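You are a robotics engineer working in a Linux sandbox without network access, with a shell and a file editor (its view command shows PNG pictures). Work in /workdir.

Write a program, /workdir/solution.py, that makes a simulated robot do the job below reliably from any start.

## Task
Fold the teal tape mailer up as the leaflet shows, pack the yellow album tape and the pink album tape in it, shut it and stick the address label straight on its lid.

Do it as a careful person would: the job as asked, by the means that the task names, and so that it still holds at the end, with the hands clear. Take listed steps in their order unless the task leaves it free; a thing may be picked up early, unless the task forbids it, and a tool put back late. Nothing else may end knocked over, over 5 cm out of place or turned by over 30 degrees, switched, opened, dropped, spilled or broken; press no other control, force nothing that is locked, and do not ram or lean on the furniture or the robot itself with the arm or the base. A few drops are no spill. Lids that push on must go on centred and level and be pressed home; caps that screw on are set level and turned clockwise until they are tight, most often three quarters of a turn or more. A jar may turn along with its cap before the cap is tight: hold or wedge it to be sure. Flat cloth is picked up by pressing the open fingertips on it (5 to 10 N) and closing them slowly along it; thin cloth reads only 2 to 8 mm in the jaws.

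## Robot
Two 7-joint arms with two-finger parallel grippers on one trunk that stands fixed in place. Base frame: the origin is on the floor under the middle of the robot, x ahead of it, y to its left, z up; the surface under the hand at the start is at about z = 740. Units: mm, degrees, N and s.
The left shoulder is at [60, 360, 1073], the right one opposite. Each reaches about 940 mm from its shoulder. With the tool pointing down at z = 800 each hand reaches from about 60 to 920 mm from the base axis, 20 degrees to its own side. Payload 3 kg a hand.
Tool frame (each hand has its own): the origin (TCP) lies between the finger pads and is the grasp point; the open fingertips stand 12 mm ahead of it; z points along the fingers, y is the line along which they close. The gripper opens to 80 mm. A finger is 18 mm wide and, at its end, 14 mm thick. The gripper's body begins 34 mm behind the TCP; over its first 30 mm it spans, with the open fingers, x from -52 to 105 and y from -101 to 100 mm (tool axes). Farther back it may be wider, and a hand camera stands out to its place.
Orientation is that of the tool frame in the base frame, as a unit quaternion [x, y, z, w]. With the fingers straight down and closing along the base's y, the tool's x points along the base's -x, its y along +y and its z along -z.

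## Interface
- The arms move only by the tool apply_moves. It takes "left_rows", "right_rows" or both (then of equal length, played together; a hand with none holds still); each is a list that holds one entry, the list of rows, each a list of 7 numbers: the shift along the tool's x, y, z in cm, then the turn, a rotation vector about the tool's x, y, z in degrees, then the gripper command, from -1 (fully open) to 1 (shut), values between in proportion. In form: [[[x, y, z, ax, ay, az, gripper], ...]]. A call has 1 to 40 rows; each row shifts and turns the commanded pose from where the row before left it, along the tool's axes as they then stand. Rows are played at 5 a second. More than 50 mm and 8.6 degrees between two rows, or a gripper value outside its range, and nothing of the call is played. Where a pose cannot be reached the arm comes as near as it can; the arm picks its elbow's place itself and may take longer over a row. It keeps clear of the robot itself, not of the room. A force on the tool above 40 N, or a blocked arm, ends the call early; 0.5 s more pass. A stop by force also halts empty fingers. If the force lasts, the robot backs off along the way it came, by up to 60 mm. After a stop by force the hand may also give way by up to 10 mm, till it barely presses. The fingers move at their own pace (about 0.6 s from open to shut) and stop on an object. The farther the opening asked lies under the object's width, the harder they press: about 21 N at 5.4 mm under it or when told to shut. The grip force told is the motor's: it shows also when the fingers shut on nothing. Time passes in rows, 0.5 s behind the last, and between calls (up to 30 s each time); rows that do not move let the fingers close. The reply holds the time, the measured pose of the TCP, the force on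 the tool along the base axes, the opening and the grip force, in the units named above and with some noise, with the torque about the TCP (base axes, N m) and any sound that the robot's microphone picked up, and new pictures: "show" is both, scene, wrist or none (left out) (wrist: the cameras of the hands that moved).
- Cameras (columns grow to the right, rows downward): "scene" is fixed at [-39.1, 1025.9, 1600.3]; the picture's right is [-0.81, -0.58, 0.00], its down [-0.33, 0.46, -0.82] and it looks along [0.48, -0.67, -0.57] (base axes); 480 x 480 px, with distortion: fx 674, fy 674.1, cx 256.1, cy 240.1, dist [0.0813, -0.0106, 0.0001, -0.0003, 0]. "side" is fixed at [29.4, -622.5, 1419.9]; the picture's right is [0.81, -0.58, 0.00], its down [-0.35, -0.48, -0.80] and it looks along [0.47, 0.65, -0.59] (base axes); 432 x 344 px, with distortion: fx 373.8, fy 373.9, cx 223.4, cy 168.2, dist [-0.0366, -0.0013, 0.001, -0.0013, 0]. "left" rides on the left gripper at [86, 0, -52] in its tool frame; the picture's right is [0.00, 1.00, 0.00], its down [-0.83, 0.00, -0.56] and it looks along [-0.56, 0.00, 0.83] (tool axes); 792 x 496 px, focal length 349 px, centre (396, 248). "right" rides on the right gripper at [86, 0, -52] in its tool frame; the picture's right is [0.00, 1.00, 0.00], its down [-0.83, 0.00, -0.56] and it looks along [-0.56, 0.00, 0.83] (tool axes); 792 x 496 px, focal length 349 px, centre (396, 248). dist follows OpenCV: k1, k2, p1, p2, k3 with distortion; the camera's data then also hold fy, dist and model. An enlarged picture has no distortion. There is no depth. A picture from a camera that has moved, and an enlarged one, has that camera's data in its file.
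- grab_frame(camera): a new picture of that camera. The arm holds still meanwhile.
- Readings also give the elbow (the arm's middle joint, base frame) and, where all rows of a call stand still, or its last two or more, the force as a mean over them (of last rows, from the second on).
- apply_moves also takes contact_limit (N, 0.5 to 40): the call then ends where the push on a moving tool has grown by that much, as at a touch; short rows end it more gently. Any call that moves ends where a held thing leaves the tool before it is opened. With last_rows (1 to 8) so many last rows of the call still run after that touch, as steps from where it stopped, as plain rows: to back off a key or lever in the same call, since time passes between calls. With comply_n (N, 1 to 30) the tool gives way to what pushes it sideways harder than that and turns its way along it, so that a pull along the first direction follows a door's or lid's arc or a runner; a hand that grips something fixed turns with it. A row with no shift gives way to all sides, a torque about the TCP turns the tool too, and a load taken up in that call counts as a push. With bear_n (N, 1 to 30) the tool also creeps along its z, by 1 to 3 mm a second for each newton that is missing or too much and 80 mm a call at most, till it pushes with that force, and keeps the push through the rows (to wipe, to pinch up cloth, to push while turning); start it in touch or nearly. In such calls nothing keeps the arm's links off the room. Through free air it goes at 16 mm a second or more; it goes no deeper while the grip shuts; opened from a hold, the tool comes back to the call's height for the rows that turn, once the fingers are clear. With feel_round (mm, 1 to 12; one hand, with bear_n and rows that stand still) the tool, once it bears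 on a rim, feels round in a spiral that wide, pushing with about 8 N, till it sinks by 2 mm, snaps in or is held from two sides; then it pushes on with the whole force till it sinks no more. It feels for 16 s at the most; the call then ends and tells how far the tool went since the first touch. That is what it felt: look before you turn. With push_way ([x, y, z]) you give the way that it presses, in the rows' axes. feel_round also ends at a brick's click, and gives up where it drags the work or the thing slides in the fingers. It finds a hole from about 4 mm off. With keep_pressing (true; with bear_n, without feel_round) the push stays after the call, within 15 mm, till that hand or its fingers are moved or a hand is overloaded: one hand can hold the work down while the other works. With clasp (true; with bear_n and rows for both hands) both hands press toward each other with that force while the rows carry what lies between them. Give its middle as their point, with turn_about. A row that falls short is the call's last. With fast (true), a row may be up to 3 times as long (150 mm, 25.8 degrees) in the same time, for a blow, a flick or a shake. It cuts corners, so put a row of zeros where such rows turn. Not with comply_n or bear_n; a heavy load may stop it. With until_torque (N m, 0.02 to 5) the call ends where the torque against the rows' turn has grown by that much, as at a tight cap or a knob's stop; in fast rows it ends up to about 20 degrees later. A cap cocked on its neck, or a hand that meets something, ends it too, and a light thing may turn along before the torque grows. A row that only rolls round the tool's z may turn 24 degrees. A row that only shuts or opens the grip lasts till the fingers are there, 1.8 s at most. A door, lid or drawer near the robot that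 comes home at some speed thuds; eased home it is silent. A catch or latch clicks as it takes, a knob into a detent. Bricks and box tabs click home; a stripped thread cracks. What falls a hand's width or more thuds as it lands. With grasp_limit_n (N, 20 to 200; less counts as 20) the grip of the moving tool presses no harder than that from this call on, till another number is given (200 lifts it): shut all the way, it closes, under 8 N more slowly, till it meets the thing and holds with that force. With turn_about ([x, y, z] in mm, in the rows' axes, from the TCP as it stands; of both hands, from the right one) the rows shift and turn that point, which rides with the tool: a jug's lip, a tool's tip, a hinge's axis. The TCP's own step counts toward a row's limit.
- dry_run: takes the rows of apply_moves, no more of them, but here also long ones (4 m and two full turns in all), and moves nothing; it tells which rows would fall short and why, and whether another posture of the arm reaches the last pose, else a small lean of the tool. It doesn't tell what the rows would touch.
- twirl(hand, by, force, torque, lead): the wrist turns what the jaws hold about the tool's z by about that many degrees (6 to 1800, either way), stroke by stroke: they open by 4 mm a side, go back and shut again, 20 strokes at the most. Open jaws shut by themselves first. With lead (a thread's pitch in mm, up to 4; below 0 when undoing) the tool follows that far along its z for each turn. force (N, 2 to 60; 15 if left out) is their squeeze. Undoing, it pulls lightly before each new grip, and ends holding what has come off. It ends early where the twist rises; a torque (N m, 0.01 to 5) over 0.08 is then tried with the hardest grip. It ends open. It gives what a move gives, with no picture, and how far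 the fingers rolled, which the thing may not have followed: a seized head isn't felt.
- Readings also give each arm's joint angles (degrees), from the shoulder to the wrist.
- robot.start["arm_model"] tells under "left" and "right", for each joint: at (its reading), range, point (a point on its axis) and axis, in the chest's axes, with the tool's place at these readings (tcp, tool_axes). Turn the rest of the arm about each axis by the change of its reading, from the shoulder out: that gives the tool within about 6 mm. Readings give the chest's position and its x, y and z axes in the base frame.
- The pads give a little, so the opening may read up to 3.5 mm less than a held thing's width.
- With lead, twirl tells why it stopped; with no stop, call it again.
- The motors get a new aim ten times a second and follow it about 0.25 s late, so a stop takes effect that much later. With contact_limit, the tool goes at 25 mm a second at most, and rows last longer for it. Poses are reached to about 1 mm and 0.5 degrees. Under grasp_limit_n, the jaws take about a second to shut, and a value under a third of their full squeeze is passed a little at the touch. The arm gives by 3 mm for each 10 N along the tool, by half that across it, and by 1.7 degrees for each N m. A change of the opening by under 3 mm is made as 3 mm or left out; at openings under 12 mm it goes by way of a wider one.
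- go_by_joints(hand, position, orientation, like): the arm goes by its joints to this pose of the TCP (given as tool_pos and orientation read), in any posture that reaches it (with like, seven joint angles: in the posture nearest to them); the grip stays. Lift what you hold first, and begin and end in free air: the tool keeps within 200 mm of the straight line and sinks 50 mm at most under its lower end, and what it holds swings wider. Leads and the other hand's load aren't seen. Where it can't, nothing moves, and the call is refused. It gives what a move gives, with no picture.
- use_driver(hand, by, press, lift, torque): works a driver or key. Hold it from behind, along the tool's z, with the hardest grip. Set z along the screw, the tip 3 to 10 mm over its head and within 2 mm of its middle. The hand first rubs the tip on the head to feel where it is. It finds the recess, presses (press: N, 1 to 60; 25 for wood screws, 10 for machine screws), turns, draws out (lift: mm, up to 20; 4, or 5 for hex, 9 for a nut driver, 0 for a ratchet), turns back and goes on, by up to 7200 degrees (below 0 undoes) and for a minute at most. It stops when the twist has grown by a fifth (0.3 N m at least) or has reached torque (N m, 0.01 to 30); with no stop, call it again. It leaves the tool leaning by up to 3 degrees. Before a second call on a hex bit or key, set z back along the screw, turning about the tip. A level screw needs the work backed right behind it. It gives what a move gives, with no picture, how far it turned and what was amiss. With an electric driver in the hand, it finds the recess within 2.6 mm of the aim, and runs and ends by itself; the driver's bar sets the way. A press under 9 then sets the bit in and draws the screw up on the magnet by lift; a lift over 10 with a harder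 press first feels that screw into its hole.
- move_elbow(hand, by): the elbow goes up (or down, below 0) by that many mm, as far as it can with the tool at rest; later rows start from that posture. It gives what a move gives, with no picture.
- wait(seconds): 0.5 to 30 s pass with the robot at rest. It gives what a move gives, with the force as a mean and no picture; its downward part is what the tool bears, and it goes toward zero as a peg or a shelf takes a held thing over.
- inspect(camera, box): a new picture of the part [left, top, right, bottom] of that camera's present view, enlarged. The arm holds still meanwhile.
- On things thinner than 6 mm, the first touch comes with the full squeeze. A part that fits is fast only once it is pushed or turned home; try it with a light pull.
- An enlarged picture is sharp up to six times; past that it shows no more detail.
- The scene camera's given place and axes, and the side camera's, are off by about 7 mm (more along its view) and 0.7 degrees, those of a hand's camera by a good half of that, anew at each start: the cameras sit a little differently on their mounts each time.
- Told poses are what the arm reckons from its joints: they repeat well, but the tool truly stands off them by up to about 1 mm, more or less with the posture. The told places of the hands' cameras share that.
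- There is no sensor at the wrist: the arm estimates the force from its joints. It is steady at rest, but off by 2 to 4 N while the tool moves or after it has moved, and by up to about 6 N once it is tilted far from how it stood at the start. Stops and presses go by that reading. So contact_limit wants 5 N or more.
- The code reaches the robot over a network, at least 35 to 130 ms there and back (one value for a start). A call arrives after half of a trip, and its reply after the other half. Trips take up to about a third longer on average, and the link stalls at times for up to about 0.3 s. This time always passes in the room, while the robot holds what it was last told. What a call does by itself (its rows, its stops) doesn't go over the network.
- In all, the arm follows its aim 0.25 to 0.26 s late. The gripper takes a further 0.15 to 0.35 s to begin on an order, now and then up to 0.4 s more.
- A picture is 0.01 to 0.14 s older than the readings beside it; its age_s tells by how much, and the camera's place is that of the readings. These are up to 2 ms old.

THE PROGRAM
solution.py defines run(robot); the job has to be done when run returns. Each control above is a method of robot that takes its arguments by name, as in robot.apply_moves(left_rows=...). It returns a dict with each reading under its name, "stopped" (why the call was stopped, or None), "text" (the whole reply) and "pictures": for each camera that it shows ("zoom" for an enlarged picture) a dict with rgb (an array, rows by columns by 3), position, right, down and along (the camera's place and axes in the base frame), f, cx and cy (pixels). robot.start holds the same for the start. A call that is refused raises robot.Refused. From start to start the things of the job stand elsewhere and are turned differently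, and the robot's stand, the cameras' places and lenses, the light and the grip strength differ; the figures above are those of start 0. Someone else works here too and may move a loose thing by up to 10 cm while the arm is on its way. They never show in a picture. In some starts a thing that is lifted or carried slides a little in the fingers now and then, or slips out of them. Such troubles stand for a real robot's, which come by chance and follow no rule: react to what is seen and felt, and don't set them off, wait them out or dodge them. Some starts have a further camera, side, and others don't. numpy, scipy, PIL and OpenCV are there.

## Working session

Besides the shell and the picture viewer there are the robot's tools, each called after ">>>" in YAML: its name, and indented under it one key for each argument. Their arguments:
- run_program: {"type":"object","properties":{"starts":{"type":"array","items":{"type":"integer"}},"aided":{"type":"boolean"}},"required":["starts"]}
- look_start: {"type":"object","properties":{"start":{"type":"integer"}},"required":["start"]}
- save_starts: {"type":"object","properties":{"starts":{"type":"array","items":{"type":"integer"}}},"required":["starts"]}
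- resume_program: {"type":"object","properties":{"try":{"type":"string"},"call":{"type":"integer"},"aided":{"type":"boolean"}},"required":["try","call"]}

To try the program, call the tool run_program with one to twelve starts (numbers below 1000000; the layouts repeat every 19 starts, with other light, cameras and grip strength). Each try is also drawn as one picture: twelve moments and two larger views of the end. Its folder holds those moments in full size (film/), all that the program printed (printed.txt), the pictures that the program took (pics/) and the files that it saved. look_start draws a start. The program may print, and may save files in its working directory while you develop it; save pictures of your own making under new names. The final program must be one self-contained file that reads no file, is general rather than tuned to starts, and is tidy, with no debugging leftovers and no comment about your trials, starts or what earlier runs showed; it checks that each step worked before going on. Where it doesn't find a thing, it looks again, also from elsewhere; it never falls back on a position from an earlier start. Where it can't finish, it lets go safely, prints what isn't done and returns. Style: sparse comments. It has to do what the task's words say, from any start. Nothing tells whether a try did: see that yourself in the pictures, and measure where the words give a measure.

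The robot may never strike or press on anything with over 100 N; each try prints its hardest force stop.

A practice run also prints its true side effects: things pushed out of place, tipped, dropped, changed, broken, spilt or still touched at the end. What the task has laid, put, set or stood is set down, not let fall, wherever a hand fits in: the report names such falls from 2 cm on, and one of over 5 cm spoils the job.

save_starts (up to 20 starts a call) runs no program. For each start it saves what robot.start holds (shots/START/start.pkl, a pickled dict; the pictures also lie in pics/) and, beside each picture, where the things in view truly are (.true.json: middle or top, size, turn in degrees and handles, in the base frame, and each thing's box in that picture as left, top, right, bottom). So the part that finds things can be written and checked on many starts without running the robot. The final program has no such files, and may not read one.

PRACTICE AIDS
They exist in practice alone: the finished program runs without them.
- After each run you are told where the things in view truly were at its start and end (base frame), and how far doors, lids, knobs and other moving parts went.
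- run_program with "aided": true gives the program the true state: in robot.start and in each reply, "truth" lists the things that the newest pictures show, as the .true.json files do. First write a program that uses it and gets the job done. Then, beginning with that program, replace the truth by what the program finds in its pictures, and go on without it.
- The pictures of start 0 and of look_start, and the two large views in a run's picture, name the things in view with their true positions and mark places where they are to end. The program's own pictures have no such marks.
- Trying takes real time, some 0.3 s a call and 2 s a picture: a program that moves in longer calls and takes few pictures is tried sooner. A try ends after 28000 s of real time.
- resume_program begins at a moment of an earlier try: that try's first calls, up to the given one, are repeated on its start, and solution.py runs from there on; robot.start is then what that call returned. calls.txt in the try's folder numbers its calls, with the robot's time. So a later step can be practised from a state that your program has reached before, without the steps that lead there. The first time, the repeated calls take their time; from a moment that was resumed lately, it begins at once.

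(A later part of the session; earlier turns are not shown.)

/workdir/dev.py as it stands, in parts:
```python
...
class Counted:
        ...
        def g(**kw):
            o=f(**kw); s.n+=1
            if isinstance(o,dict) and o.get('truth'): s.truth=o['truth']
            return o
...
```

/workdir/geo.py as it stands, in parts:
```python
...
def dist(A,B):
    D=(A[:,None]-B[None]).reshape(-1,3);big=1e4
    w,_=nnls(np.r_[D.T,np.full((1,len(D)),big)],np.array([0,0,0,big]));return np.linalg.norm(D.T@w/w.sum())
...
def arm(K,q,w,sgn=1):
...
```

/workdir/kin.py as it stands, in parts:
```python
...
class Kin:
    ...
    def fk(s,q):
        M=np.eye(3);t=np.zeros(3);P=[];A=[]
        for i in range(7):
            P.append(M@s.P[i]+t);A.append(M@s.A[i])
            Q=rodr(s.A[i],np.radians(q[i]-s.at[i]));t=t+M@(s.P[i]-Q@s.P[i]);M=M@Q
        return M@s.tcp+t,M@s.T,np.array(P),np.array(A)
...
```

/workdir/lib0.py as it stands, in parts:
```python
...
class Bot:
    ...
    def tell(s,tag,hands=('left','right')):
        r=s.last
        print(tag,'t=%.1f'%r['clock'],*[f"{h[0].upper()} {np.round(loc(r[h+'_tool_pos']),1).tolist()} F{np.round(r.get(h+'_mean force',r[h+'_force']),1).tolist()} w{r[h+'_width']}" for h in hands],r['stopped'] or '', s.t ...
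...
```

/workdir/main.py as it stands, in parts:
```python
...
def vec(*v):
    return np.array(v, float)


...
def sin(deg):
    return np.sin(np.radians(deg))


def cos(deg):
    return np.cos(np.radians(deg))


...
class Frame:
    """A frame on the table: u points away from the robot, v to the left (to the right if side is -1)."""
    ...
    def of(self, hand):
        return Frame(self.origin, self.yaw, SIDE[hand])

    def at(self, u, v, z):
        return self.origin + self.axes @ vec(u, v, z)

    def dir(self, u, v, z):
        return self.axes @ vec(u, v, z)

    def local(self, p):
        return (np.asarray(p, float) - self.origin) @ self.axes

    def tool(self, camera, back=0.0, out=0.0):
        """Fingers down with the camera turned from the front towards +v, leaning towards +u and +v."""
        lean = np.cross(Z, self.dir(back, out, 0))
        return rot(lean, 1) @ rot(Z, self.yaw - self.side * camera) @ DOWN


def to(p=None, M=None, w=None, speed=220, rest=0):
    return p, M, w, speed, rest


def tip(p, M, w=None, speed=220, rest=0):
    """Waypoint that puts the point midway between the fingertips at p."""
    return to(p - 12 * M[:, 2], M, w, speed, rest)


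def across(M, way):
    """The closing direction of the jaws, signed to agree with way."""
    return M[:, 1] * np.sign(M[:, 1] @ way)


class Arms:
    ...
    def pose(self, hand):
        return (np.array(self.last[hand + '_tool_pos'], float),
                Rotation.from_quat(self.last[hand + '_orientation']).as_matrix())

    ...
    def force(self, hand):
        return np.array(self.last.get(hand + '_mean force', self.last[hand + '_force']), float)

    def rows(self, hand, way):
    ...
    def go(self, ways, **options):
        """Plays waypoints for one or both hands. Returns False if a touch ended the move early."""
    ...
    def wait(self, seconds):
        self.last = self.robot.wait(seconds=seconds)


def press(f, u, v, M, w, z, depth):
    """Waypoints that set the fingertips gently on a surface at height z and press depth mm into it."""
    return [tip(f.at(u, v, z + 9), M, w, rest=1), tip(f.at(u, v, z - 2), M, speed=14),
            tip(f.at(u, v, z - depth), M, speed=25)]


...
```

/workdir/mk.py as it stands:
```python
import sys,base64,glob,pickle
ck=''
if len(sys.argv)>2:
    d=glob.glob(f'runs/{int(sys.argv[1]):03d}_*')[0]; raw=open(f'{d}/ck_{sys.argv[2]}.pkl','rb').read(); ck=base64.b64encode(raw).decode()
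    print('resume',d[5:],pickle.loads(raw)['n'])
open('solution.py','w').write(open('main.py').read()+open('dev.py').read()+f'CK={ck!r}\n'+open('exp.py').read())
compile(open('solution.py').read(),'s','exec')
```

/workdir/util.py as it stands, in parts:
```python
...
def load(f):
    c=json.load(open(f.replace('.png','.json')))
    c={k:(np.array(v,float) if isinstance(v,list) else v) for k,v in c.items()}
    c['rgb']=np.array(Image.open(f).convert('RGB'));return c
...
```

```bash
cd /workdir; cat > exp.py <<'E'
def drag(j,goal,yaw):
    f=j.box.of('left'); g=Frame((*goal,740),yaw)
    j.go({'left':[tip(f.at(0,0,60),f.tool(90),80)]+press(f,0,0,f.tool(90),80,2.8,5)+[tip(g.at(0,0,-2.2),g.tool(90),speed=80,rest=1),tip(g.at(0,0,30),g.tool(90))]})
    j.truebox(); print(j.box.origin,j.box.yaw)
def experiment(j):
    j.truebox(); drag(j,(440,10),0)
    L,R=j.box.of('left'),j.box.of('right')
    ML=L.tool(90,out=10); MR=R.tool(90)
    j.go({'left':[tip(L.at(150,20,40),ML,80)]+press(L,150,20,ML,80,4.2,8),'right':[tip(R.at(-140,20,120),R.tool(60),0),tip(R.at(-140,20,30),MR)]})
    j.tell('hold','left')
    j.mark('held')
    j.go({'right':press(R,-140,20,MR,0,0,1)+[tip(R.at(-128,20,-0.5),MR,speed=12)]}); j.tell('push','right')
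    def E(a,r): return R.at(56.5-r*cos(a),20,r*sin(a))
    for a,s in ((3,12),(10,40),(20,60),(30,60)):
        j.go({'right':[tip(E(a,170.5-a/20)+R.dir(-14,0,0),MR,speed=s)]}); j.tell(f'a{a}','right')
    j.arms.wait(2)
    MS=R.tool(90,back=-30); fr=across(MS,R.dir(-1,0,0))
    def pad(p,w,d=0,**k): return tip(p-fr*w/2+d*MS[:,2],MS,w,**k)
    j.go({'right':[tip(R.at(-135,25,60),MR),pad(R.at(-140,60,45),80),pad(R.at(-138,60,10),80,speed=80)]}); j.tell('hop','right')
    j.mark('hop')
    def E(a,r): return R.at(56.5-r*cos(a),60,1.4+r*sin(a))
    j.go({'right':[pad(R.at(-108,60,10),80,speed=60)]}); j.tell('under','right')
    for a in (12,20,28,37):
        j.go({'right':[pad(E(a,174),80,21,speed=60)]}); j.tell(f's{a}','right')
    j.go({'right':[pad(E(37,174),w,21,speed=60) for w in(60,40,20)]+[pad(E(37,167)+fr*1.4,0,21,speed=15,rest=3)]}); j.tell('pinch','right','left')
    j.zoom('side',size=450)
    j.mark('pinch')
    j.go({'left':[tip(L.at(150,20,20),ML),tip(L.at(190,45,20),ML)]+press(L,190,45,ML,80,4.2,7)}); j.tell('moved','right','left')
    def T(a,lean=0,low=0): 
        M=R.tool(90,back=lean); return tip(R.at(56.5-113*cos(a),60,1.4+113*sin(a)-low)-40*M[:,2],M,speed=90)
    for a,l in ((35,-22),(50,-15),(65,-15),(80,-15)):
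        j.go({'right':[T(a,l)]}); j.tell(f'T{a}','right')
    j.go({'left':[tip(L.at(190,50,40),ML),tip(L.at(150,220,300),ML)]}); j.tell('left off','right')
    for a in (95,110,120,130,140):
        j.go({'right':[T(a-7,0,1),T(a,0,1)]}); j.tell(f'T{a}','right')
    j.arms.wait(5); j.zoom('side',size=450)
    j.mark('over')
    for a,l,lo in ((120,0,0),(100,-20,-3),(80,-45,-8),(60,-40,0),(40,-25,0),(20,-10,0),(0,0,0)):
        j.go({'right':[T(a,l,lo)]}); j.tell(f'T{a}','right')
    j.mark('turned')
E
python3 mk.py
```

```text
(no output)
```

>>> run_program:
  starts: [0]
  aided: true

```text
start 0: the program ran to its end; ended at 6 s after 1 calls; force stops 1, the hardest at 40 N; side effects: tape mailer front is still touched; picture: runs/023_start0/film.png
truly, at the start (base frame, mm): teal tape mailer middle [568.0, 45.0, 741.0], turned -91.0 degrees; yellow album tape middle [468.0, -349.0, 783.0], turned -136.0 degrees; teal tape mailer inside top [572.0, 45.0, 743.0], turned -91.0 degrees; pink album tape middle [516.0, -400.0, 783.0], turned -136.0 degrees; address label middle [470.0, 382.0, 815.0], turned -85.0 degrees; teal tape mailer left wall top middle [572.0, 198.0, 741.0], turned to 0.0 degrees (shut 90.0, open 0.0); teal tape mailer left outer wall middle [571.0, 164.0, 741.0], turned to -0.0 degrees (shut 90.0, open 0.0); teal tape mailer left inner wall middle [573.0, 231.0, 741.0], turned to 0.0 degrees (shut 90.0, open 0.0); teal tape mailer left back ear middle [657.0, 153.0, 741.0], turned to 0.0 degrees (shut 90.0, open 0.0); teal tape mailer left front ear middle [485.0, 156.0, 741.0], turned to -0.0 degrees (shut 90.0, open 0.0); tape holder middle [492.0, -375.0, 751.0], turned -136.0 degrees; teal tape mailer left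 lid wing middle [744.0, 140.0, 741.0], turned to 0.0 degrees (shut 90.0, open 0.0); mailer leaflet middle [766.0, 390.0, 873.0], turned -88.0 degrees; teal tape mailer back wall middle [656.0, 43.0, 741.0], turned to -0.0 degrees (shut 90.0, open 0.0); label feeder middle [508.0, 385.0, 777.0], turned -85.0 degrees; teal tape mailer front wall middle [482.0, 47.0, 741.0], turned to 0.0 degrees (shut 90.0, open 0.0)
truly, at the end (base frame, mm): teal tape mailer middle [507.0, 25.0, 742.0], turned -90.0 degrees; yellow album tape middle [468.0, -349.0, 783.0], turned -136.0 degrees; teal tape mailer inside top [511.0, 25.0, 743.0], turned -90.0 degrees; pink album tape middle [516.0, -400.0, 783.0], turned -136.0 degrees; address label middle [470.0, 382.0, 815.0], turned -85.0 degrees; teal tape mailer front wall middle [421.0, 25.0, 742.0], turned to -0.0 degrees (shut 90.0, open 0.0); teal tape mailer back wall middle [594.0, 26.0, 742.0], turned to 0.0 degrees (shut 90.0, open 0.0); teal tape mailer right outer wall middle [508.0, -94.0, 742.0], turned to 0.0 degrees (shut 90.0, open 0.0); teal tape mailer right front ear middle [422.0, -85.0, 742.0], turned to 0.0 degrees (shut 90.0, open 0.0); teal tape mailer left outer wall middle [506.0, 144.0, 742.0], turned to 0.0 degrees (shut 90.0, open 0.0); teal tape mailer left front ear middle [421.0, 135.0, 742.0], turned to 0.1 degrees (shut 90.0, open 0.0); teal tape mailer right wall top middle [508.0, -127.0, 742.0], turned to -0.0 degrees (shut 90.0, open 0.0); teal tape mailer right back ear middle [594.0, -84.0, 742.0], turned to 0.0 degrees (shut 90.0, open 0.0); teal tape mailer left back ear middle [592.0, 136.0, 742.0], turned to 0.0 degrees (shut 90.0, open 0.0); teal tape mailer left wall top middle [506.0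, 178.0, 742.0], turned to -0.0 degrees (shut 90.0, open 0.0); teal tape mailer right inner wall middle [509.0, -161.0, 742.0], turned to 0.0 degrees (shut 90.0, open 0.0)
truly, parts that move: teal tape mailer left wall top turns from 90 (shut) to 0 (open) degrees: 0 at the start, 0 to 0 on the way, -0 at the end; teal tape mailer left outer wall turns from 90 (shut) to 0 (open) degrees: -0 at the start, -0 to -0 on the way, 0 at the end; teal tape mailer left inner wall turns from 90 (shut) to 0 (open) degrees: 0 at the start, 0 to 0 on the way, 0 at the end; teal tape mailer left back ear turns from 90 (shut) to 0 (open) degrees: 0 at the start, 0 to 0 on the way, 0 at the end; teal tape mailer left front ear turns from 90 (shut) to 0 (open) degrees: -0 at the start, -0 to 0.1 on the way, 0.1 at the end; teal tape mailer left lid wing turns from 90 (shut) to 0 (open) degrees: 0 at the start, 0 to 0 on the way, 0 at the end; teal tape mailer back wall turns from 90 (shut) to 0 (open) degrees: -0 at the start, -0 to -0 on the way, 0 at the end; teal tape mailer front wall turns from 90 (shut) to 0 (open) degrees: 0 at the start, 0 to 0 on the way, -0 at the end
FAILED stopped in row 27 (left hand): the force on the tool passed its limit at 40 N (the readings are from after the stop); the commanded pose is now the measured one
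fail #1 t6 L(-84.0,-24.5,3.5) F(0,-1,-0) w79.9 R(-121.8,-314.0,301.8) F(0,1,-1) w79.9 box(-61,-21,2) y1 t0
```

```bash
cd /workdir; cp exp.py exp_page.py; cat > exp.py <<'E'
def experiment(j):
    j.truebox(); k=0
    for cam,depth,speed,d in ((0,3,80,(-100,0,0)),(0,3,30,(60,0,0)),(0,5,30,(-60,0,0)),(0,3,160,(60,0,0)),(0,2,80,(-60,0,0)),(0,3,80,(0,-60,0)),(0,3,80,(0,0,20)),(0,3,80,(0,50,-20)),(90,3,80,(60,0,0)),(90,3,80,(-60,0,0)),(0,'b',60,(60,0,0)),(0,'b',60,(-60,0,0))):
        f=j.box.of('left'); g=Frame(f.at(d[0],d[1],0),f.yaw+d[2]); M=f.tool(cam)
        try:
            j.go({'left':[tip(f.at(0,0,25),M,80)]+press(f,0,0,M,80,2.8,3 if depth=='b' else depth)}); F0=j.arms.force('left').round(0)
            z=2.8-(3 if depth=='b' else depth)
            j.go({'left':[tip(g.at(0,0,z),g.tool(cam),speed=speed,rest=1)]},**({'bear_n':10} if depth=='b' else {})); F1=j.arms.force('left').round(0)
        except Failed as e: print('FAIL',str(e)[:40]); F1=None
        j.arms.aim['left']=j.arms.pose('left')
        j.go({'left':[tip(g.at(0,0,25),g.tool(cam))]})
        j.truebox(); print(cam,depth,speed,d,'->',f.local(j.box.origin).round(0)[:2],j.box.yaw-f.yaw,F0,F1)
E
python3 mk.py
```

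```text
(no output)
```

>>> run_program:
  starts: [0]
  aided: true

```text
start 0: the program ran to its end; ended at 61 s after 36 calls; force stops 5, the hardest at 40 N; side effects: none; picture: runs/024_start0/film.png
truly, at the start (base frame, mm): teal tape mailer middle [568.0, 45.0, 741.0], turned -91.0 degrees; yellow album tape middle [468.0, -349.0, 783.0], turned -136.0 degrees; teal tape mailer inside top [572.0, 45.0, 743.0], turned -91.0 degrees; pink album tape middle [516.0, -400.0, 783.0], turned -136.0 degrees; address label middle [470.0, 382.0, 815.0], turned -85.0 degrees; teal tape mailer left wall top middle [572.0, 198.0, 741.0], turned to 0.0 degrees (shut 90.0, open 0.0); teal tape mailer left outer wall middle [571.0, 164.0, 741.0], turned to -0.0 degrees (shut 90.0, open 0.0); teal tape mailer left inner wall middle [573.0, 231.0, 741.0], turned to 0.0 degrees (shut 90.0, open 0.0); teal tape mailer left back ear middle [657.0, 153.0, 741.0], turned to 0.0 degrees (shut 90.0, open 0.0); teal tape mailer left front ear middle [485.0, 156.0, 741.0], turned to -0.0 degrees (shut 90.0, open 0.0); tape holder middle [492.0, -375.0, 751.0], turned -136.0 degrees; teal tape mailer left lid wing middle [744.0, 140.0, 741.0], turned to 0.0 degrees (shut 90.0, open 0.0); mailer leaflet middle [766.0, 390.0, 873.0], turned -88.0 degrees; teal tape mailer back wall middle [656.0, 43.0, 741.0], turned to -0.0 degrees (shut 90.0, open 0.0); label feeder middle [508.0, 385.0, 777.0], turned -85.0 degrees; teal tape mailer front wall middle [482.0, 47.0, 741.0], turned to 0.0 degrees (shut 90.0, open 0.0)
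truly, at the end (base frame, mm): teal tape mailer middle [413.0, 59.0, 742.0], turned -94.0 degrees; yellow album tape middle [468.0, -349.0, 783.0], turned -136.0 degrees; teal tape mailer inside top [417.0, 59.0, 743.0], turned -94.0 degrees; pink album tape middle [516.0, -400.0, 783.0], turned -136.0 degrees; address label middle [470.0, 382.0, 815.0], turned -85.0 degrees; teal tape mailer front wall middle [327.0, 65.0, 742.0], turned to 0.0 degrees (shut 90.0, open 0.0); teal tape mailer back wall middle [500.0, 53.0, 742.0], turned to -0.0 degrees (shut 90.0, open 0.0); teal tape mailer left outer wall middle [421.0, 178.0, 742.0], turned to 0.0 degrees (shut 90.0, open 0.0); teal tape mailer right outer wall middle [405.0, -60.0, 742.0], turned to 0.0 degrees (shut 90.0, open 0.0); teal tape mailer left front ear middle [335.0, 174.0, 742.0], turned to 0.1 degrees (shut 90.0, open 0.0); teal tape mailer right front ear middle [320.0, -45.0, 742.0], turned to 0.1 degrees (shut 90.0, open 0.0); teal tape mailer left wall top middle [423.0, 211.0, 742.0], turned to 0.0 degrees (shut 90.0, open 0.0); teal tape mailer left back ear middle [506.0, 163.0, 742.0], turned to 0.1 degrees (shut 90.0, open 0.0); teal tape mailer right back ear middle [491.0, -57.0, 742.0], turned to 0.1 degrees (shut 90.0, open 0.0); teal tape mailer right wall top middle [403.0, -94.0, 742.0], turned to 0.0 degrees (shut 90.0, open 0.0); teal tape mailer left inner wall middle [426.0, 245.0, 742.0], turned to 0.0 degrees (shut 90.0, open 0.0)
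truly, parts that move: teal tape mailer left wall top turns from 90 (shut) to 0 (open) degrees: 0 at the start, 0 to 0 on the way, 0 at the end; teal tape mailer left outer wall turns from 90 (shut) to 0 (open) degrees: -0 at the start, -0 to -0 on the way, 0 at the end; teal tape mailer left inner wall turns from 90 (shut) to 0 (open) degrees: 0 at the start, 0 to 0 on the way, 0 at the end; teal tape mailer left back ear turns from 90 (shut) to 0 (open) degrees: 0 at the start, 0 to 0.1 on the way, 0.1 at the end; teal tape mailer left front ear turns from 90 (shut) to 0 (open) degrees: -0 at the start, -0 to 0.1 on the way, 0.1 at the end; teal tape mailer left lid wing turns from 90 (shut) to 0 (open) degrees: 0 at the start, 0 to 0 on the way, 0 at the end; teal tape mailer back wall turns from 90 (shut) to 0 (open) degrees: -0 at the start, -0 to -0 on the way, -0 at the end; teal tape mailer front wall turns from 90 (shut) to 0 (open) degrees: 0 at the start, 0 to 0.1 on the way, 0 at the end
0 3 80 (-100, 0, 0) -> [-58.  -2.] 0.0 [-2.  1.  9.] [3. 0. 9.]
FAIL stopped in row 11 (left hand): the force
0 3 30 (60, 0, 0) -> [50. -1.] 1.0 [-5.  3. 19.] None
0 5 30 (-60, 0, 0) -> [-47.  -1.] 0.0 [-5.  2. 13.] [ 4.  0. 12.]
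FAIL stopped in row 2 (left hand): the force 
0 3 160 (60, 0, 0) -> [ 5. -1.] 0.0 [-7.  3. 25.] None
0 2 80 (-60, 0, 0) -> [-34.  -1.] 0.0 [-2.  2. 10.] [3. 0. 8.]
FAIL stopped in row 3 (left hand): the force 
0 3 80 (0, -60, 0) -> [  1. -12.] 1.0 [-5.  4. 16.] None
0 3 80 (0, 0, 20) -> [-1. -2.] 1.0 [-4.  1. 11.] [ 0.  1. 11.]
0 3 80 (0, 50, -20) -> [ 0. 33.] -6.0 [-3.  3. 18.] [ 0. -3. 15.]
FAIL stopped in row 2 (left hand): the force 
90 3 80 (60, 0, 0) -> [ 4. -1.] 0.0 [-9.  6. 28.] None
90 3 80 (-60, 0, 0) -> [-35.  -2.] 0.0 [-4.  2. 12.] [ 4. -0.  9.]
FAIL stopped in row 2 (left hand): the force 
0 b 60 (60, 0, 0) -> [0. 0.] 0.0 [-5.  2. 20.] None
0 b 60 (-60, 0, 0) -> [-39.  -1.] 0.0 [-3.  1. 12.] [ 4. -0. 10.]
```

View /workdir/v/lay.png

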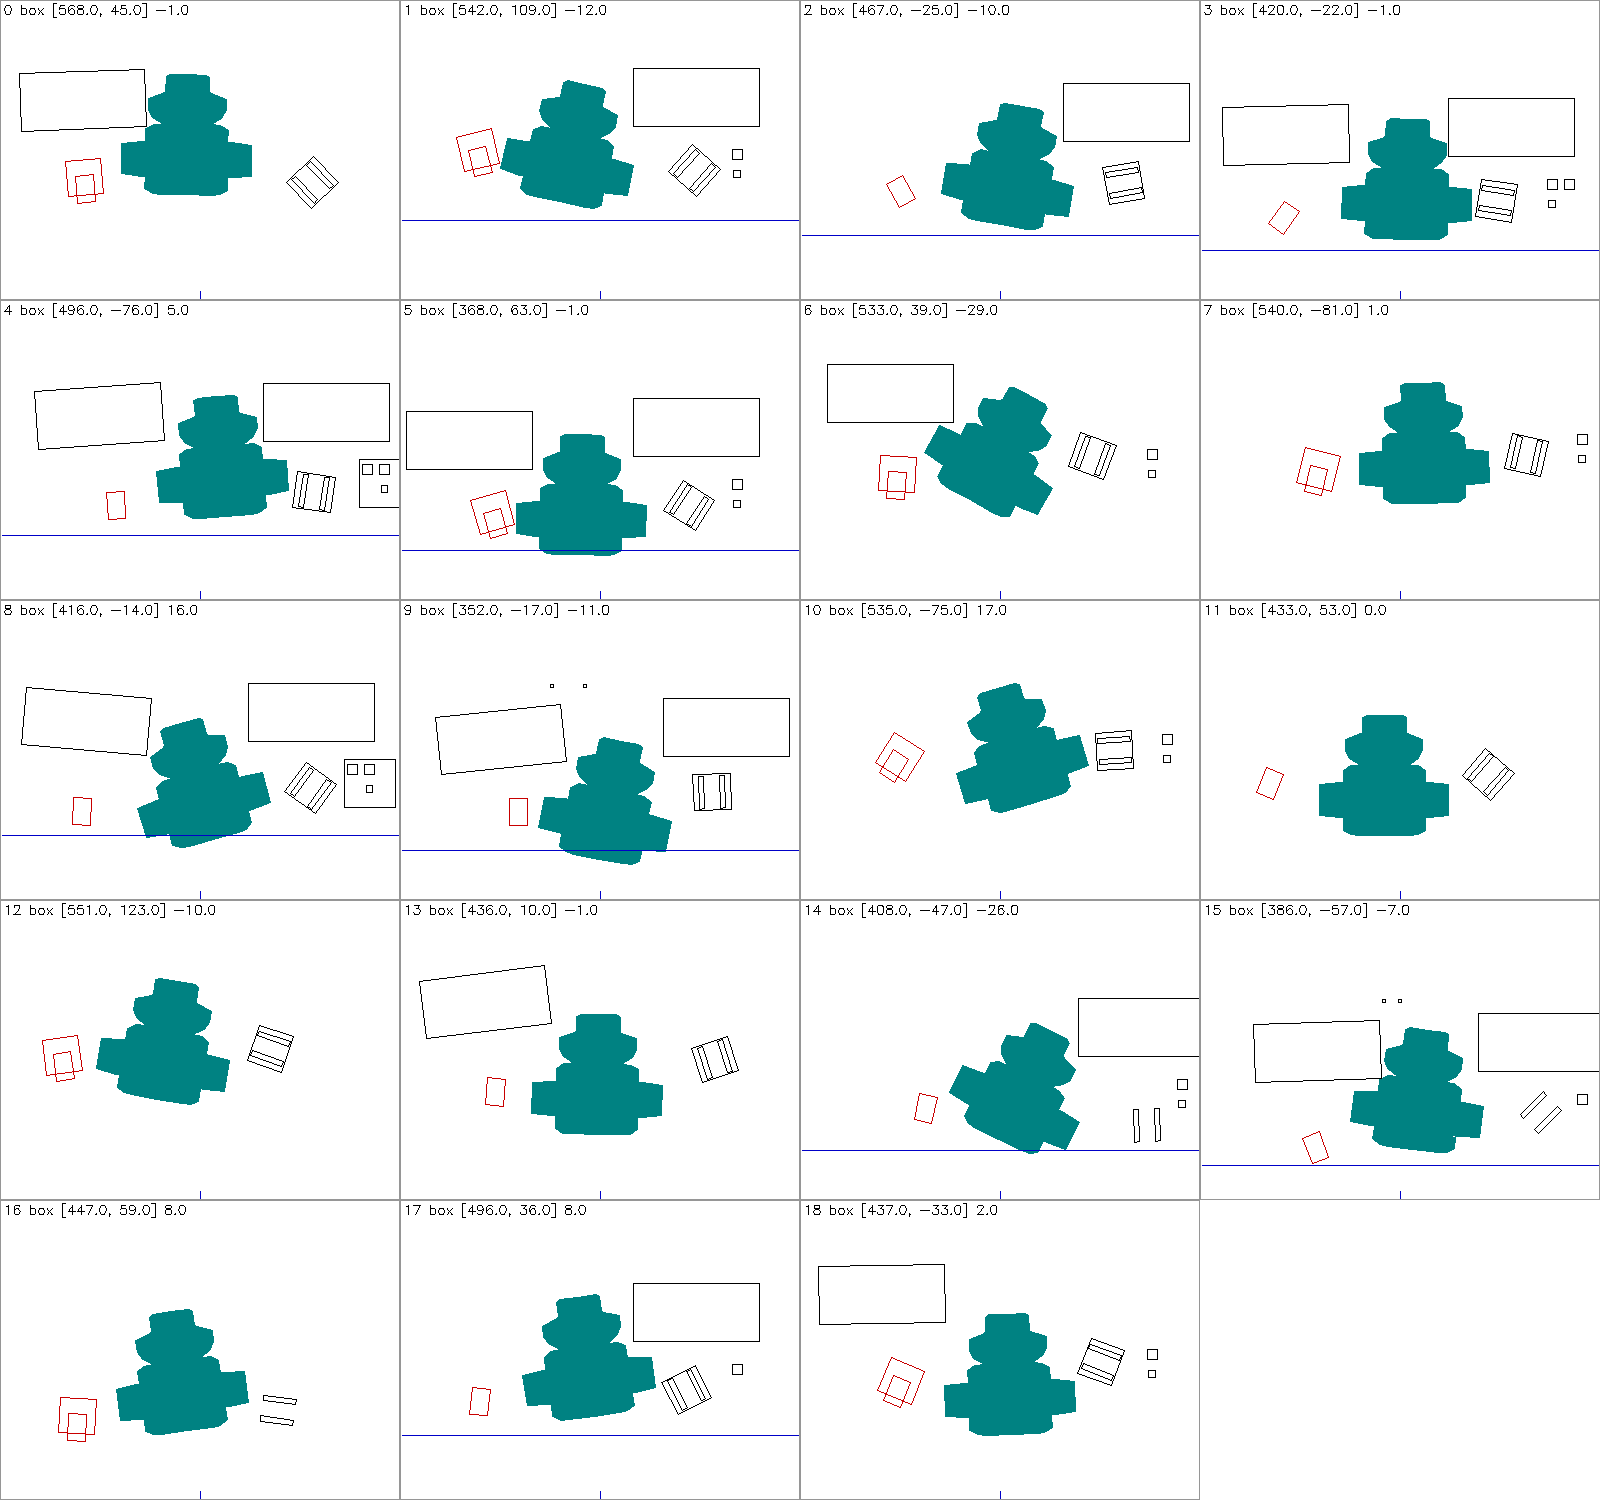

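```bash
cd /workdir
cat > exp.py <<'E'
def experiment(j):
    j.truebox()
    L,R=j.box.of('left'),j.box.of('right')
    ML=L.tool(90,out=10); MR=R.tool(90)
    j.go({'left':[tip(L.at(150,20,40),ML,80)]+press(L,150,20,ML,80,4.2,8),'right':[tip(R.at(-140,20,120),R.tool(60),0),tip(R.at(-140,20,30),MR)]})
    j.tell('hold','left')
    j.mark('held')
    j.go({'right':press(R,-140,20,MR,0,0,1)+[tip(R.at(-128,20,-0.5),MR,speed=12)]}); j.tell('push','right')
    def E(a,r): return R.at(56.5-r*cos(a),20,r*sin(a))
    for a,s in ((3,12),(10,40),(20,60),(30,60)):
        j.go({'right':[tip(E(a,170.5-a/20)+R.dir(-14,0,0),MR,speed=s)]}); j.tell(f'a{a}','right')
    j.arms.wait(2)
    MS=R.tool(90,back=-30); fr=across(MS,R.dir(-1,0,0))
    def pad(p,w,d=0,**k): return tip(p-fr*w/2+d*MS[:,2],MS,w,**k)
    j.go({'right':[tip(R.at(-135,25,60),MR),pad(R.at(-140,60,45),80),pad(R.at(-138,60,10),80,speed=80)]}); j.tell('hop','right')
    j.mark('hop')
    def E(a,r): return R.at(56.5-r*cos(a),60,1.4+r*sin(a))
    j.go({'right':[pad(R.at(-108,60,10),80,speed=60)]}); j.tell('under','right')
    for a in (12,20,28,37):
        j.go({'right':[pad(E(a,174),80,21,speed=60)]}); j.tell(f's{a}','right')
    j.go({'right':[pad(E(37,174),w,21,speed=60) for w in(60,40,20)]+[pad(E(37,167)+fr*1.4,0,21,speed=15,rest=3)]}); j.tell('pinch','right','left')
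    j.zoom('side',size=450)
    j.mark('pinch')
E
python3 mk.py
```

```text
(no output)
```

>>> run_program:
  starts: [0]
  aided: true

```text
start 0: the program ran to its end; ended at 12 s after 6 calls; force stops 0; side effects: tape mailer front is still touched; tape mailer back is still touched; tape mailer lid is still touched; order leaflet is still touched; picture: runs/025_start0/film.png
truly, at the start (base frame, mm): teal tape mailer middle [568.0, 45.0, 741.0], turned -91.0 degrees; yellow album tape middle [468.0, -349.0, 783.0], turned -136.0 degrees; teal tape mailer inside top [572.0, 45.0, 743.0], turned -91.0 degrees; pink album tape middle [516.0, -400.0, 783.0], turned -136.0 degrees; address label middle [470.0, 382.0, 815.0], turned -85.0 degrees; teal tape mailer left wall top middle [572.0, 198.0, 741.0], turned to 0.0 degrees (shut 90.0, open 0.0); teal tape mailer left outer wall middle [571.0, 164.0, 741.0], turned to -0.0 degrees (shut 90.0, open 0.0); teal tape mailer left inner wall middle [573.0, 231.0, 741.0], turned to 0.0 degrees (shut 90.0, open 0.0); teal tape mailer left back ear middle [657.0, 153.0, 741.0], turned to 0.0 degrees (shut 90.0, open 0.0); teal tape mailer left front ear middle [485.0, 156.0, 741.0], turned to -0.0 degrees (shut 90.0, open 0.0); tape holder middle [492.0, -375.0, 751.0], turned -136.0 degrees; teal tape mailer left lid wing middle [744.0, 140.0, 741.0], turned to 0.0 degrees (shut 90.0, open 0.0); mailer leaflet middle [766.0, 390.0, 873.0], turned -88.0 degrees; teal tape mailer back wall middle [656.0, 43.0, 741.0], turned to -0.0 degrees (shut 90.0, open 0.0); label feeder middle [508.0, 385.0, 777.0], turned -85.0 degrees; teal tape mailer front wall middle [482.0, 47.0, 741.0], turned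 to 0.0 degrees (shut 90.0, open 0.0)
truly, at the end (base frame, mm): teal tape mailer middle [576.0, 45.0, 766.0], turned -91.0 degrees; yellow album tape middle [468.0, -349.0, 783.0], turned -136.0 degrees; teal tape mailer inside top [580.0, 45.0, 766.0], turned -91.0 degrees; pink album tape middle [516.0, -400.0, 783.0], turned -136.0 degrees; address label middle [470.0, 382.0, 815.0], turned -85.0 degrees; teal tape mailer lid middle [743.0, 41.0, 741.0], turned to 0.6 degrees (shut 90.0, open 0.0); teal tape mailer front wall middle [499.0, 46.0, 806.0], turned to 7.0 degrees (shut 90.0, open 0.0); teal tape mailer back wall middle [658.0, 43.0, 742.0], turned to 24.4 degrees (shut 90.0, open 0.0); teal tape mailer left lid wing middle [746.0, 140.0, 742.0], turned to 0.1 degrees (shut 90.0, open 0.0); teal tape mailer right front ear middle [497.0, -64.0, 805.0], turned to 0.0 degrees (shut 90.0, open 0.0); teal tape mailer tuck flap middle [824.0, 39.0, 742.0], turned to 0.0 degrees (shut 90.0, open 0.0); teal tape mailer left back ear middle [658.0, 153.0, 742.0], turned to 0.0 degrees (shut 90.0, open 0.0); teal tape mailer right lid wing middle [741.0, -58.0, 742.0], turned to 0.0 degrees (shut 90.0, open 0.0); teal tape mailer left front ear middle [502.0, 156.0, 805.0], turned to 0.0 degrees (shut 90.0, open 0.0); teal tape mailer right back ear middle [654.0, -67.0, 742.0], turned to 0.0 degrees (shut 90.0, open 0.0); teal tape mailer right outer wall middle [573.0, -74.0, 766.0], turned to 0.0 degrees (shut 90.0, open 0.0)
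truly, parts that move: teal tape mailer left wall top turns from 90 (shut) to 0 (open) degrees: 0 at the start, 0 to 0 on the way, 0 at the end; teal tape mailer left outer wall turns from 90 (shut) to 0 (open) degrees: -0 at the start, -0 to -0 on the way, -0 at the end; teal tape mailer left inner wall turns from 90 (shut) to 0 (open) degrees: 0 at the start, 0 to 0 on the way, 0 at the end; teal tape mailer left back ear turns from 90 (shut) to 0 (open) degrees: 0 at the start, 0 to 0 on the way, 0 at the end; teal tape mailer left front ear turns from 90 (shut) to 0 (open) degrees: -0 at the start, -0 to -0 on the way, 0 at the end; teal tape mailer left lid wing turns from 90 (shut) to 0 (open) degrees: 0 at the start, 0 to 0.1 on the way, 0.1 at the end; teal tape mailer back wall turns from 90 (shut) to 0 (open) degrees: -0 at the start, -0 to 24.4 on the way, 24.4 at the end; teal tape mailer front wall turns from 90 (shut) to 0 (open) degrees: 0 at the start, 0 to 7 on the way, 7 at the end
hold #1 t4 L(150.4,19.2,4.7) F(-7,-0,19) w79.9 box(1,0,2) y0 t0
[ck held #1]
push #2 t8 R(-129.9,-20.6,0.4) F(-6,-2,3) w0.0 box(1,0,2) y0 t0
a3 #3 t9 R(-128.9,-20.4,9.4) F(-2,-1,-2) w0.0 box(2,0,4) y0 t3 bw=3
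a10 #4 t10 R(-126.5,-20.6,29.9) F(-3,-4,-1) w0.0 box(3,0,10) y0 t9 bw=9 fw=3
a20 #5 t11 R(-119.4,-20.5,58.6) F(-6,-3,1) w0.0 box(5,0,20) y0 t17 bw=15 fw=6 lid=2
FAILED right hand out of reach, approached as far as the arm can: row 3 (row 3: the arm would meet the other arm; short by 5.0 mm and 0.0 degrees)
fail #6 t12 L(151.7,19.4,4.8) F(-3,-0,18) w79.9 R(-109.1,-20.3,81.3) F(-7,-2,1) w0.0 box(8,0,26) y0 t25 bw=24 fw=7
```

View /workdir/runs/025_start0/film.png

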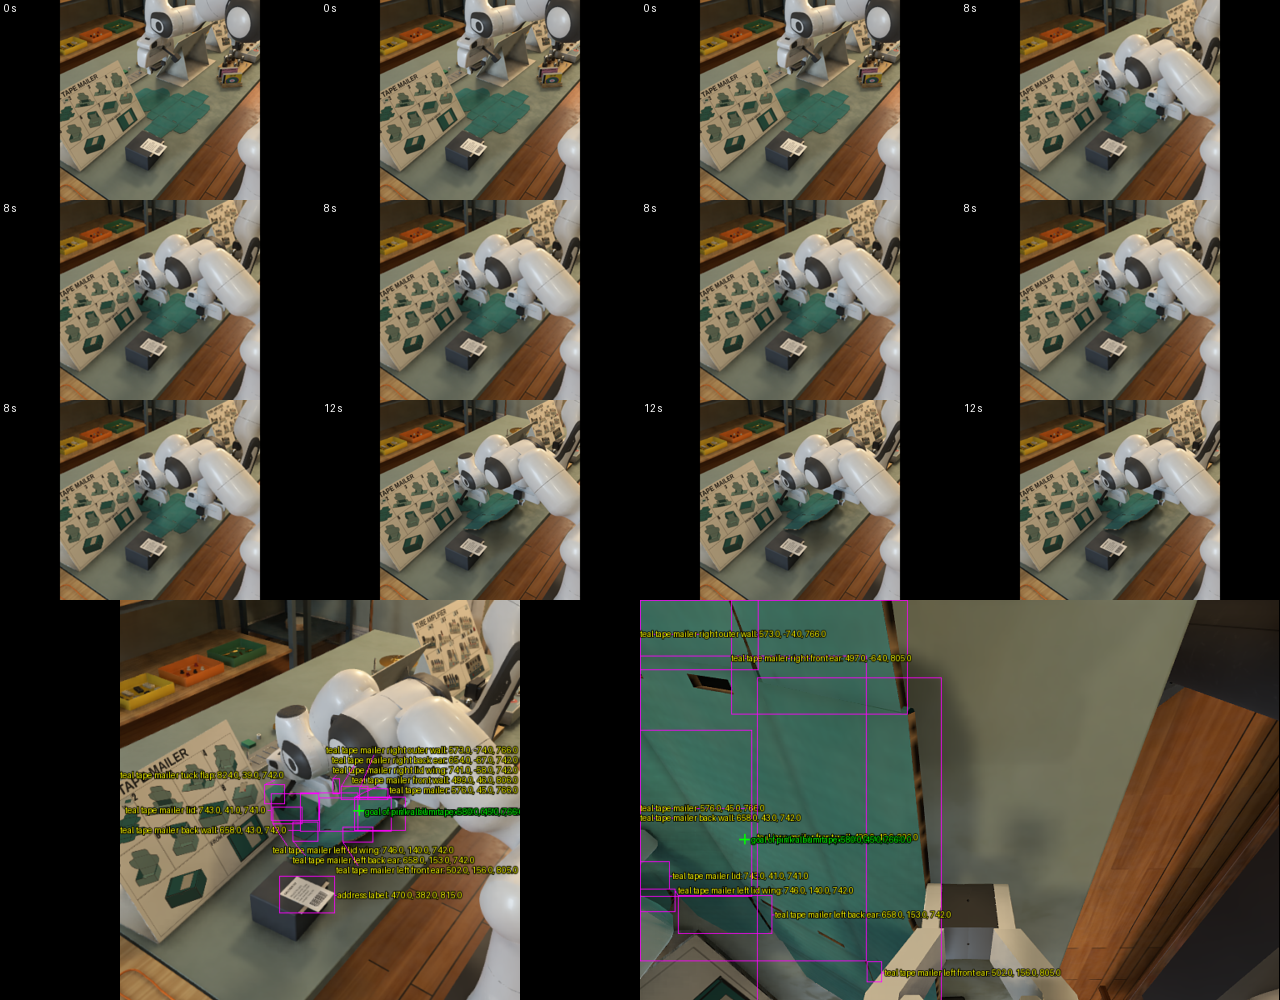

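```bash
cd /workdir; cat runs/025_start0/calls.txt | cut -c1-300; python3 - <<'E'
import json
for s in (0,3,5):
    import glob
    for f in glob.glob(f'shots/{s}/pics/*.true.json'):
        print(s,f,[t['name'] for t in json.load(open(f)) if 'mailer ' not in t['name'] or 'leaf' in t['name']])
E
```

```text
1 4.4 s apply_moves
2 7.6 s apply_moves
3 8.9 s apply_moves
4 10.1 s apply_moves
5 11.2 s apply_moves
6 12.4 s apply_movesTraceback (most recent call last):
  File "<stdin>", line 5, in <module>
TypeError: string indices must be integers, not 'str'
```

```bash
cd /workdir; cp exp.py exp_s1.py; cat > exp.py <<'E'
import re,copy
def dry(j,h,way):
    a=j.arms; keep=(dict(a.aim),dict(a.gap)); rows=a.rows(h,way); a.aim,a.gap=keep
    t=j.robot.dry_run(**{h+'_rows':[rows]})['text']; m=re.search(r'\(row (\d+): (.*?);',t)
    return (int(m[1]),len(rows),m[2]) if m else (None,len(rows),t[:60])
def experiment(j):
    print(j.arms.last['left_joint angles'],j.arms.last['right_joint angles'])
    j.go({'right':[to(j.arms.aim['right'][0]+vec(-30,-100,100))]})
    j.go({'left':[to(j.arms.aim['left'][0]+vec(0,0,100)),to(vec(450,300,1050))]})
    for h in('right','left'):
        F=Frame((0,0,740),0).of(h)
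        j.go({h:[tip(F.at(400,60,150),F.tool(90))]})
        for y in(-60,20,100):
            for z,b in((0,0),(70,-15),(10,-30),(90,-30),(150,-45)):
                M=F.tool(90,b); n,N,t=dry(j,h,[tip(F.at(400,y,z),M),tip(F.at(100,y,z),M,speed=50)])
                print(h,y,z,b,None if n is None else 100+(N-n+1)*10,t)
        j.go({h:[tip(F.at(400,280,300),F.tool(45))]})
E
python3 mk.py
```

```text
(no output)
```

>>> resume_program:
  try: "025_start0"
  call: 6
  aided: true

```text
start 0: the program ran to its end; ended at 27 s after 36 calls; force stops 0; side effects: none; picture: runs/026_start0/film.png
truly, at the start (base frame, mm): teal tape mailer middle [568.0, 45.0, 741.0], turned -91.0 degrees; yellow album tape middle [468.0, -349.0, 783.0], turned -136.0 degrees; teal tape mailer inside top [572.0, 45.0, 743.0], turned -91.0 degrees; pink album tape middle [516.0, -400.0, 783.0], turned -136.0 degrees; address label middle [470.0, 382.0, 815.0], turned -85.0 degrees; teal tape mailer left wall top middle [572.0, 198.0, 741.0], turned to 0.0 degrees (shut 90.0, open 0.0); teal tape mailer left outer wall middle [571.0, 164.0, 741.0], turned to -0.0 degrees (shut 90.0, open 0.0); teal tape mailer left inner wall middle [573.0, 231.0, 741.0], turned to 0.0 degrees (shut 90.0, open 0.0); teal tape mailer left back ear middle [657.0, 153.0, 741.0], turned to 0.0 degrees (shut 90.0, open 0.0); teal tape mailer left front ear middle [485.0, 156.0, 741.0], turned to -0.0 degrees (shut 90.0, open 0.0); tape holder middle [492.0, -375.0, 751.0], turned -136.0 degrees; teal tape mailer left lid wing middle [744.0, 140.0, 741.0], turned to 0.0 degrees (shut 90.0, open 0.0); mailer leaflet middle [766.0, 390.0, 873.0], turned -88.0 degrees; teal tape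 mailer back wall middle [656.0, 43.0, 741.0], turned to -0.0 degrees (shut 90.0, open 0.0); label feeder middle [508.0, 385.0, 777.0], turned -85.0 degrees; teal tape mailer front wall middle [482.0, 47.0, 741.0], turned to 0.0 degrees (shut 90.0, open 0.0)
truly, at the end (base frame, mm): teal tape mailer middle [570.0, 45.0, 742.0], turned -91.0 degrees; yellow album tape middle [468.0, -349.0, 783.0], turned -136.0 degrees; teal tape mailer inside top [574.0, 45.0, 743.0], turned -91.0 degrees; pink album tape middle [516.0, -400.0, 783.0], turned -136.0 degrees; address label middle [470.0, 382.0, 815.0], turned -85.0 degrees; label feeder middle [508.0, 385.0, 777.0], turned -85.0 degrees; tape holder middle [492.0, -375.0, 751.0], turned -136.0 degrees; teal tape mailer left front ear middle [486.0, 157.0, 742.0], turned to 0.0 degrees (shut 90.0, open 0.0); teal tape mailer left inner wall middle [574.0, 231.0, 742.0], turned to -0.0 degrees (shut 90.0, open 0.0); teal tape mailer left wall top middle [573.0, 198.0, 742.0], turned to -0.0 degrees (shut 90.0, open 0.0); teal tape mailer left outer wall middle [572.0, 164.0, 742.0], turned to 0.0 degrees (shut 90.0, open 0.0); preamp tube middle [520.0, -507.0, 780.0], turned -90.0 degrees; teal tape mailer right inner wall middle [566.0, -141.0, 742.0], turned to -0.0 degrees (shut 90.0, open 0.0); teal tape mailer right front ear middle [482.0, -63.0, 742.0], turned to 0.0 degrees (shut 90.0, open 0.0); power tube middle [585.0, -507.0, 794.0], turned -90.0 degrees; teal tape mailer right wall top middle [566.0, -108.0, 742.0], turned to -0.0 degrees (shut 90.0, open 0.0)
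truly, parts that move: teal tape mailer left wall top turns from 90 (shut) to 0 (open) degrees: 0 at the start, 0 to 0 on the way, -0 at the end; teal tape mailer left outer wall turns from 90 (shut) to 0 (open) degrees: -0 at the start, -0 to -0 on the way, 0 at the end; teal tape mailer left inner wall turns from 90 (shut) to 0 (open) degrees: 0 at the start, 0 to 0 on the way, -0 at the end; teal tape mailer left back ear turns from 90 (shut) to 0 (open) degrees: 0 at the start, 0 to 0 on the way, 0 at the end; teal tape mailer left front ear turns from 90 (shut) to 0 (open) degrees: -0 at the start, -0 to -0 on the way, 0 at the end; teal tape mailer left lid wing turns from 90 (shut) to 0 (open) degrees: 0 at the start, 0 to 0.1 on the way, 0.1 at the end; teal tape mailer back wall turns from 90 (shut) to 0 (open) degrees: -0 at the start, -0 to 24.4 on the way, 3.5 at the end; teal tape mailer front wall turns from 90 (shut) to 0 (open) degrees: 0 at the start, 0 to 7 on the way, 0.2 at the end
[7.4, 57.0, 18.9, 83.4, -10.1, 38.7, -65.5] [20.1, 25.8, 23.0, 125.4, -18.4, 32.1, -32.1]
right -60 0 0 180 the arm would meet the robot's body
right -60 70 -15 None every row is in reach
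right -60 10 -30 270 the arm would meet the robot's body
right -60 90 -30 None every row is in reach
right -60 150 -45 None every row is in reach
right 20 0 0 180 the arm would meet the robot's body
right 20 70 -15 None every row is in reach
right 20 10 -30 270 the arm would meet the robot's body
right 20 90 -30 None every row is in reach
right 20 150 -45 None every row is in reach
right 100 0 0 180 the arm would meet the robot's body
right 100 70 -15 110 the arm would meet the robot's body
right 100 10 -30 270 the arm would meet the robot's body
right 100 90 -30 None every row is in reach
right 100 150 -45 210 the arm would meet the robot's body
left -60 0 0 220 the arm would meet the robot's body
left -60 70 -15 None every row is in reach
left -60 10 -30 280 the arm would meet the robot's body
left -60 90 -30 None every row is in reach
left -60 150 -45 None every row is in reach
left 20 0 0 220 the arm would meet the robot's body
left 20 70 -15 None every row is in reach
left 20 10 -30 280 the arm would meet the robot's body
left 20 90 -30 None every row is in reach
left 20 150 -45 None every row is in reach
left 100 0 0 220 the arm would meet the robot's body
left 100 70 -15 110 the arm would meet the robot's body
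left 100 10 -30 280 the arm would meet the robot's body
left 100 90 -30 None every row is in reach
left 100 150 -45 None every row is in reach
```

```bash
cd /workdir; cat > t2.py <<'E'
from geo import *
K={h:Kin(h) for h in('left','right')}
a=arm(K['left'],[7.4, 57.0, 18.9, 83.4, -10.1, 38.7, -65.5],80);b=arm(K['right'],[20.1, 25.8, 23.0, 125.4, -18.4, 32.1, -32.1],0)
print(sorted((round(dist(A,B)),i,k) for i,A in a.items() for k,B in b.items())[:8])
for h,q in(('left',[7.4, 57.0, 18.9, 83.4, -10.1, 38.7, -65.5]),('right',[20.1, 25.8, 23.0, 125.4, -18.4, 32.1, -32.1])): print(K[h].fk(q)[2].round(0))
E
python3 t2.py
```

```text
[(61, 'body', 'body'), (65, 'l6', 'body'), (96, 'l5', 'l6'), (106, 'l6', 'l7'), (110, 'l6', 'l6'), (120, 'l7', 'body'), (121, 'f-u', 'body'), (127, 'l5', 'l7')]
[[  60.  360. 1073.]
 [  60.  360. 1073.]
 [ 323.  326. 1245.]
 [ 362.  294. 1180.]
 [ 641.  136.  953.]
 [ 641.  136.  953.]
 [ 720.   81.  854.]]
[[  60. -360. 1073.]
 [  60. -360. 1073.]
 [ 189. -313. 1358.]
 [ 242. -259. 1324.]
 [ 411.  -47. 1040.]
 [ 411.  -47. 1040.]
 [ 459.   27.  933.]]
```

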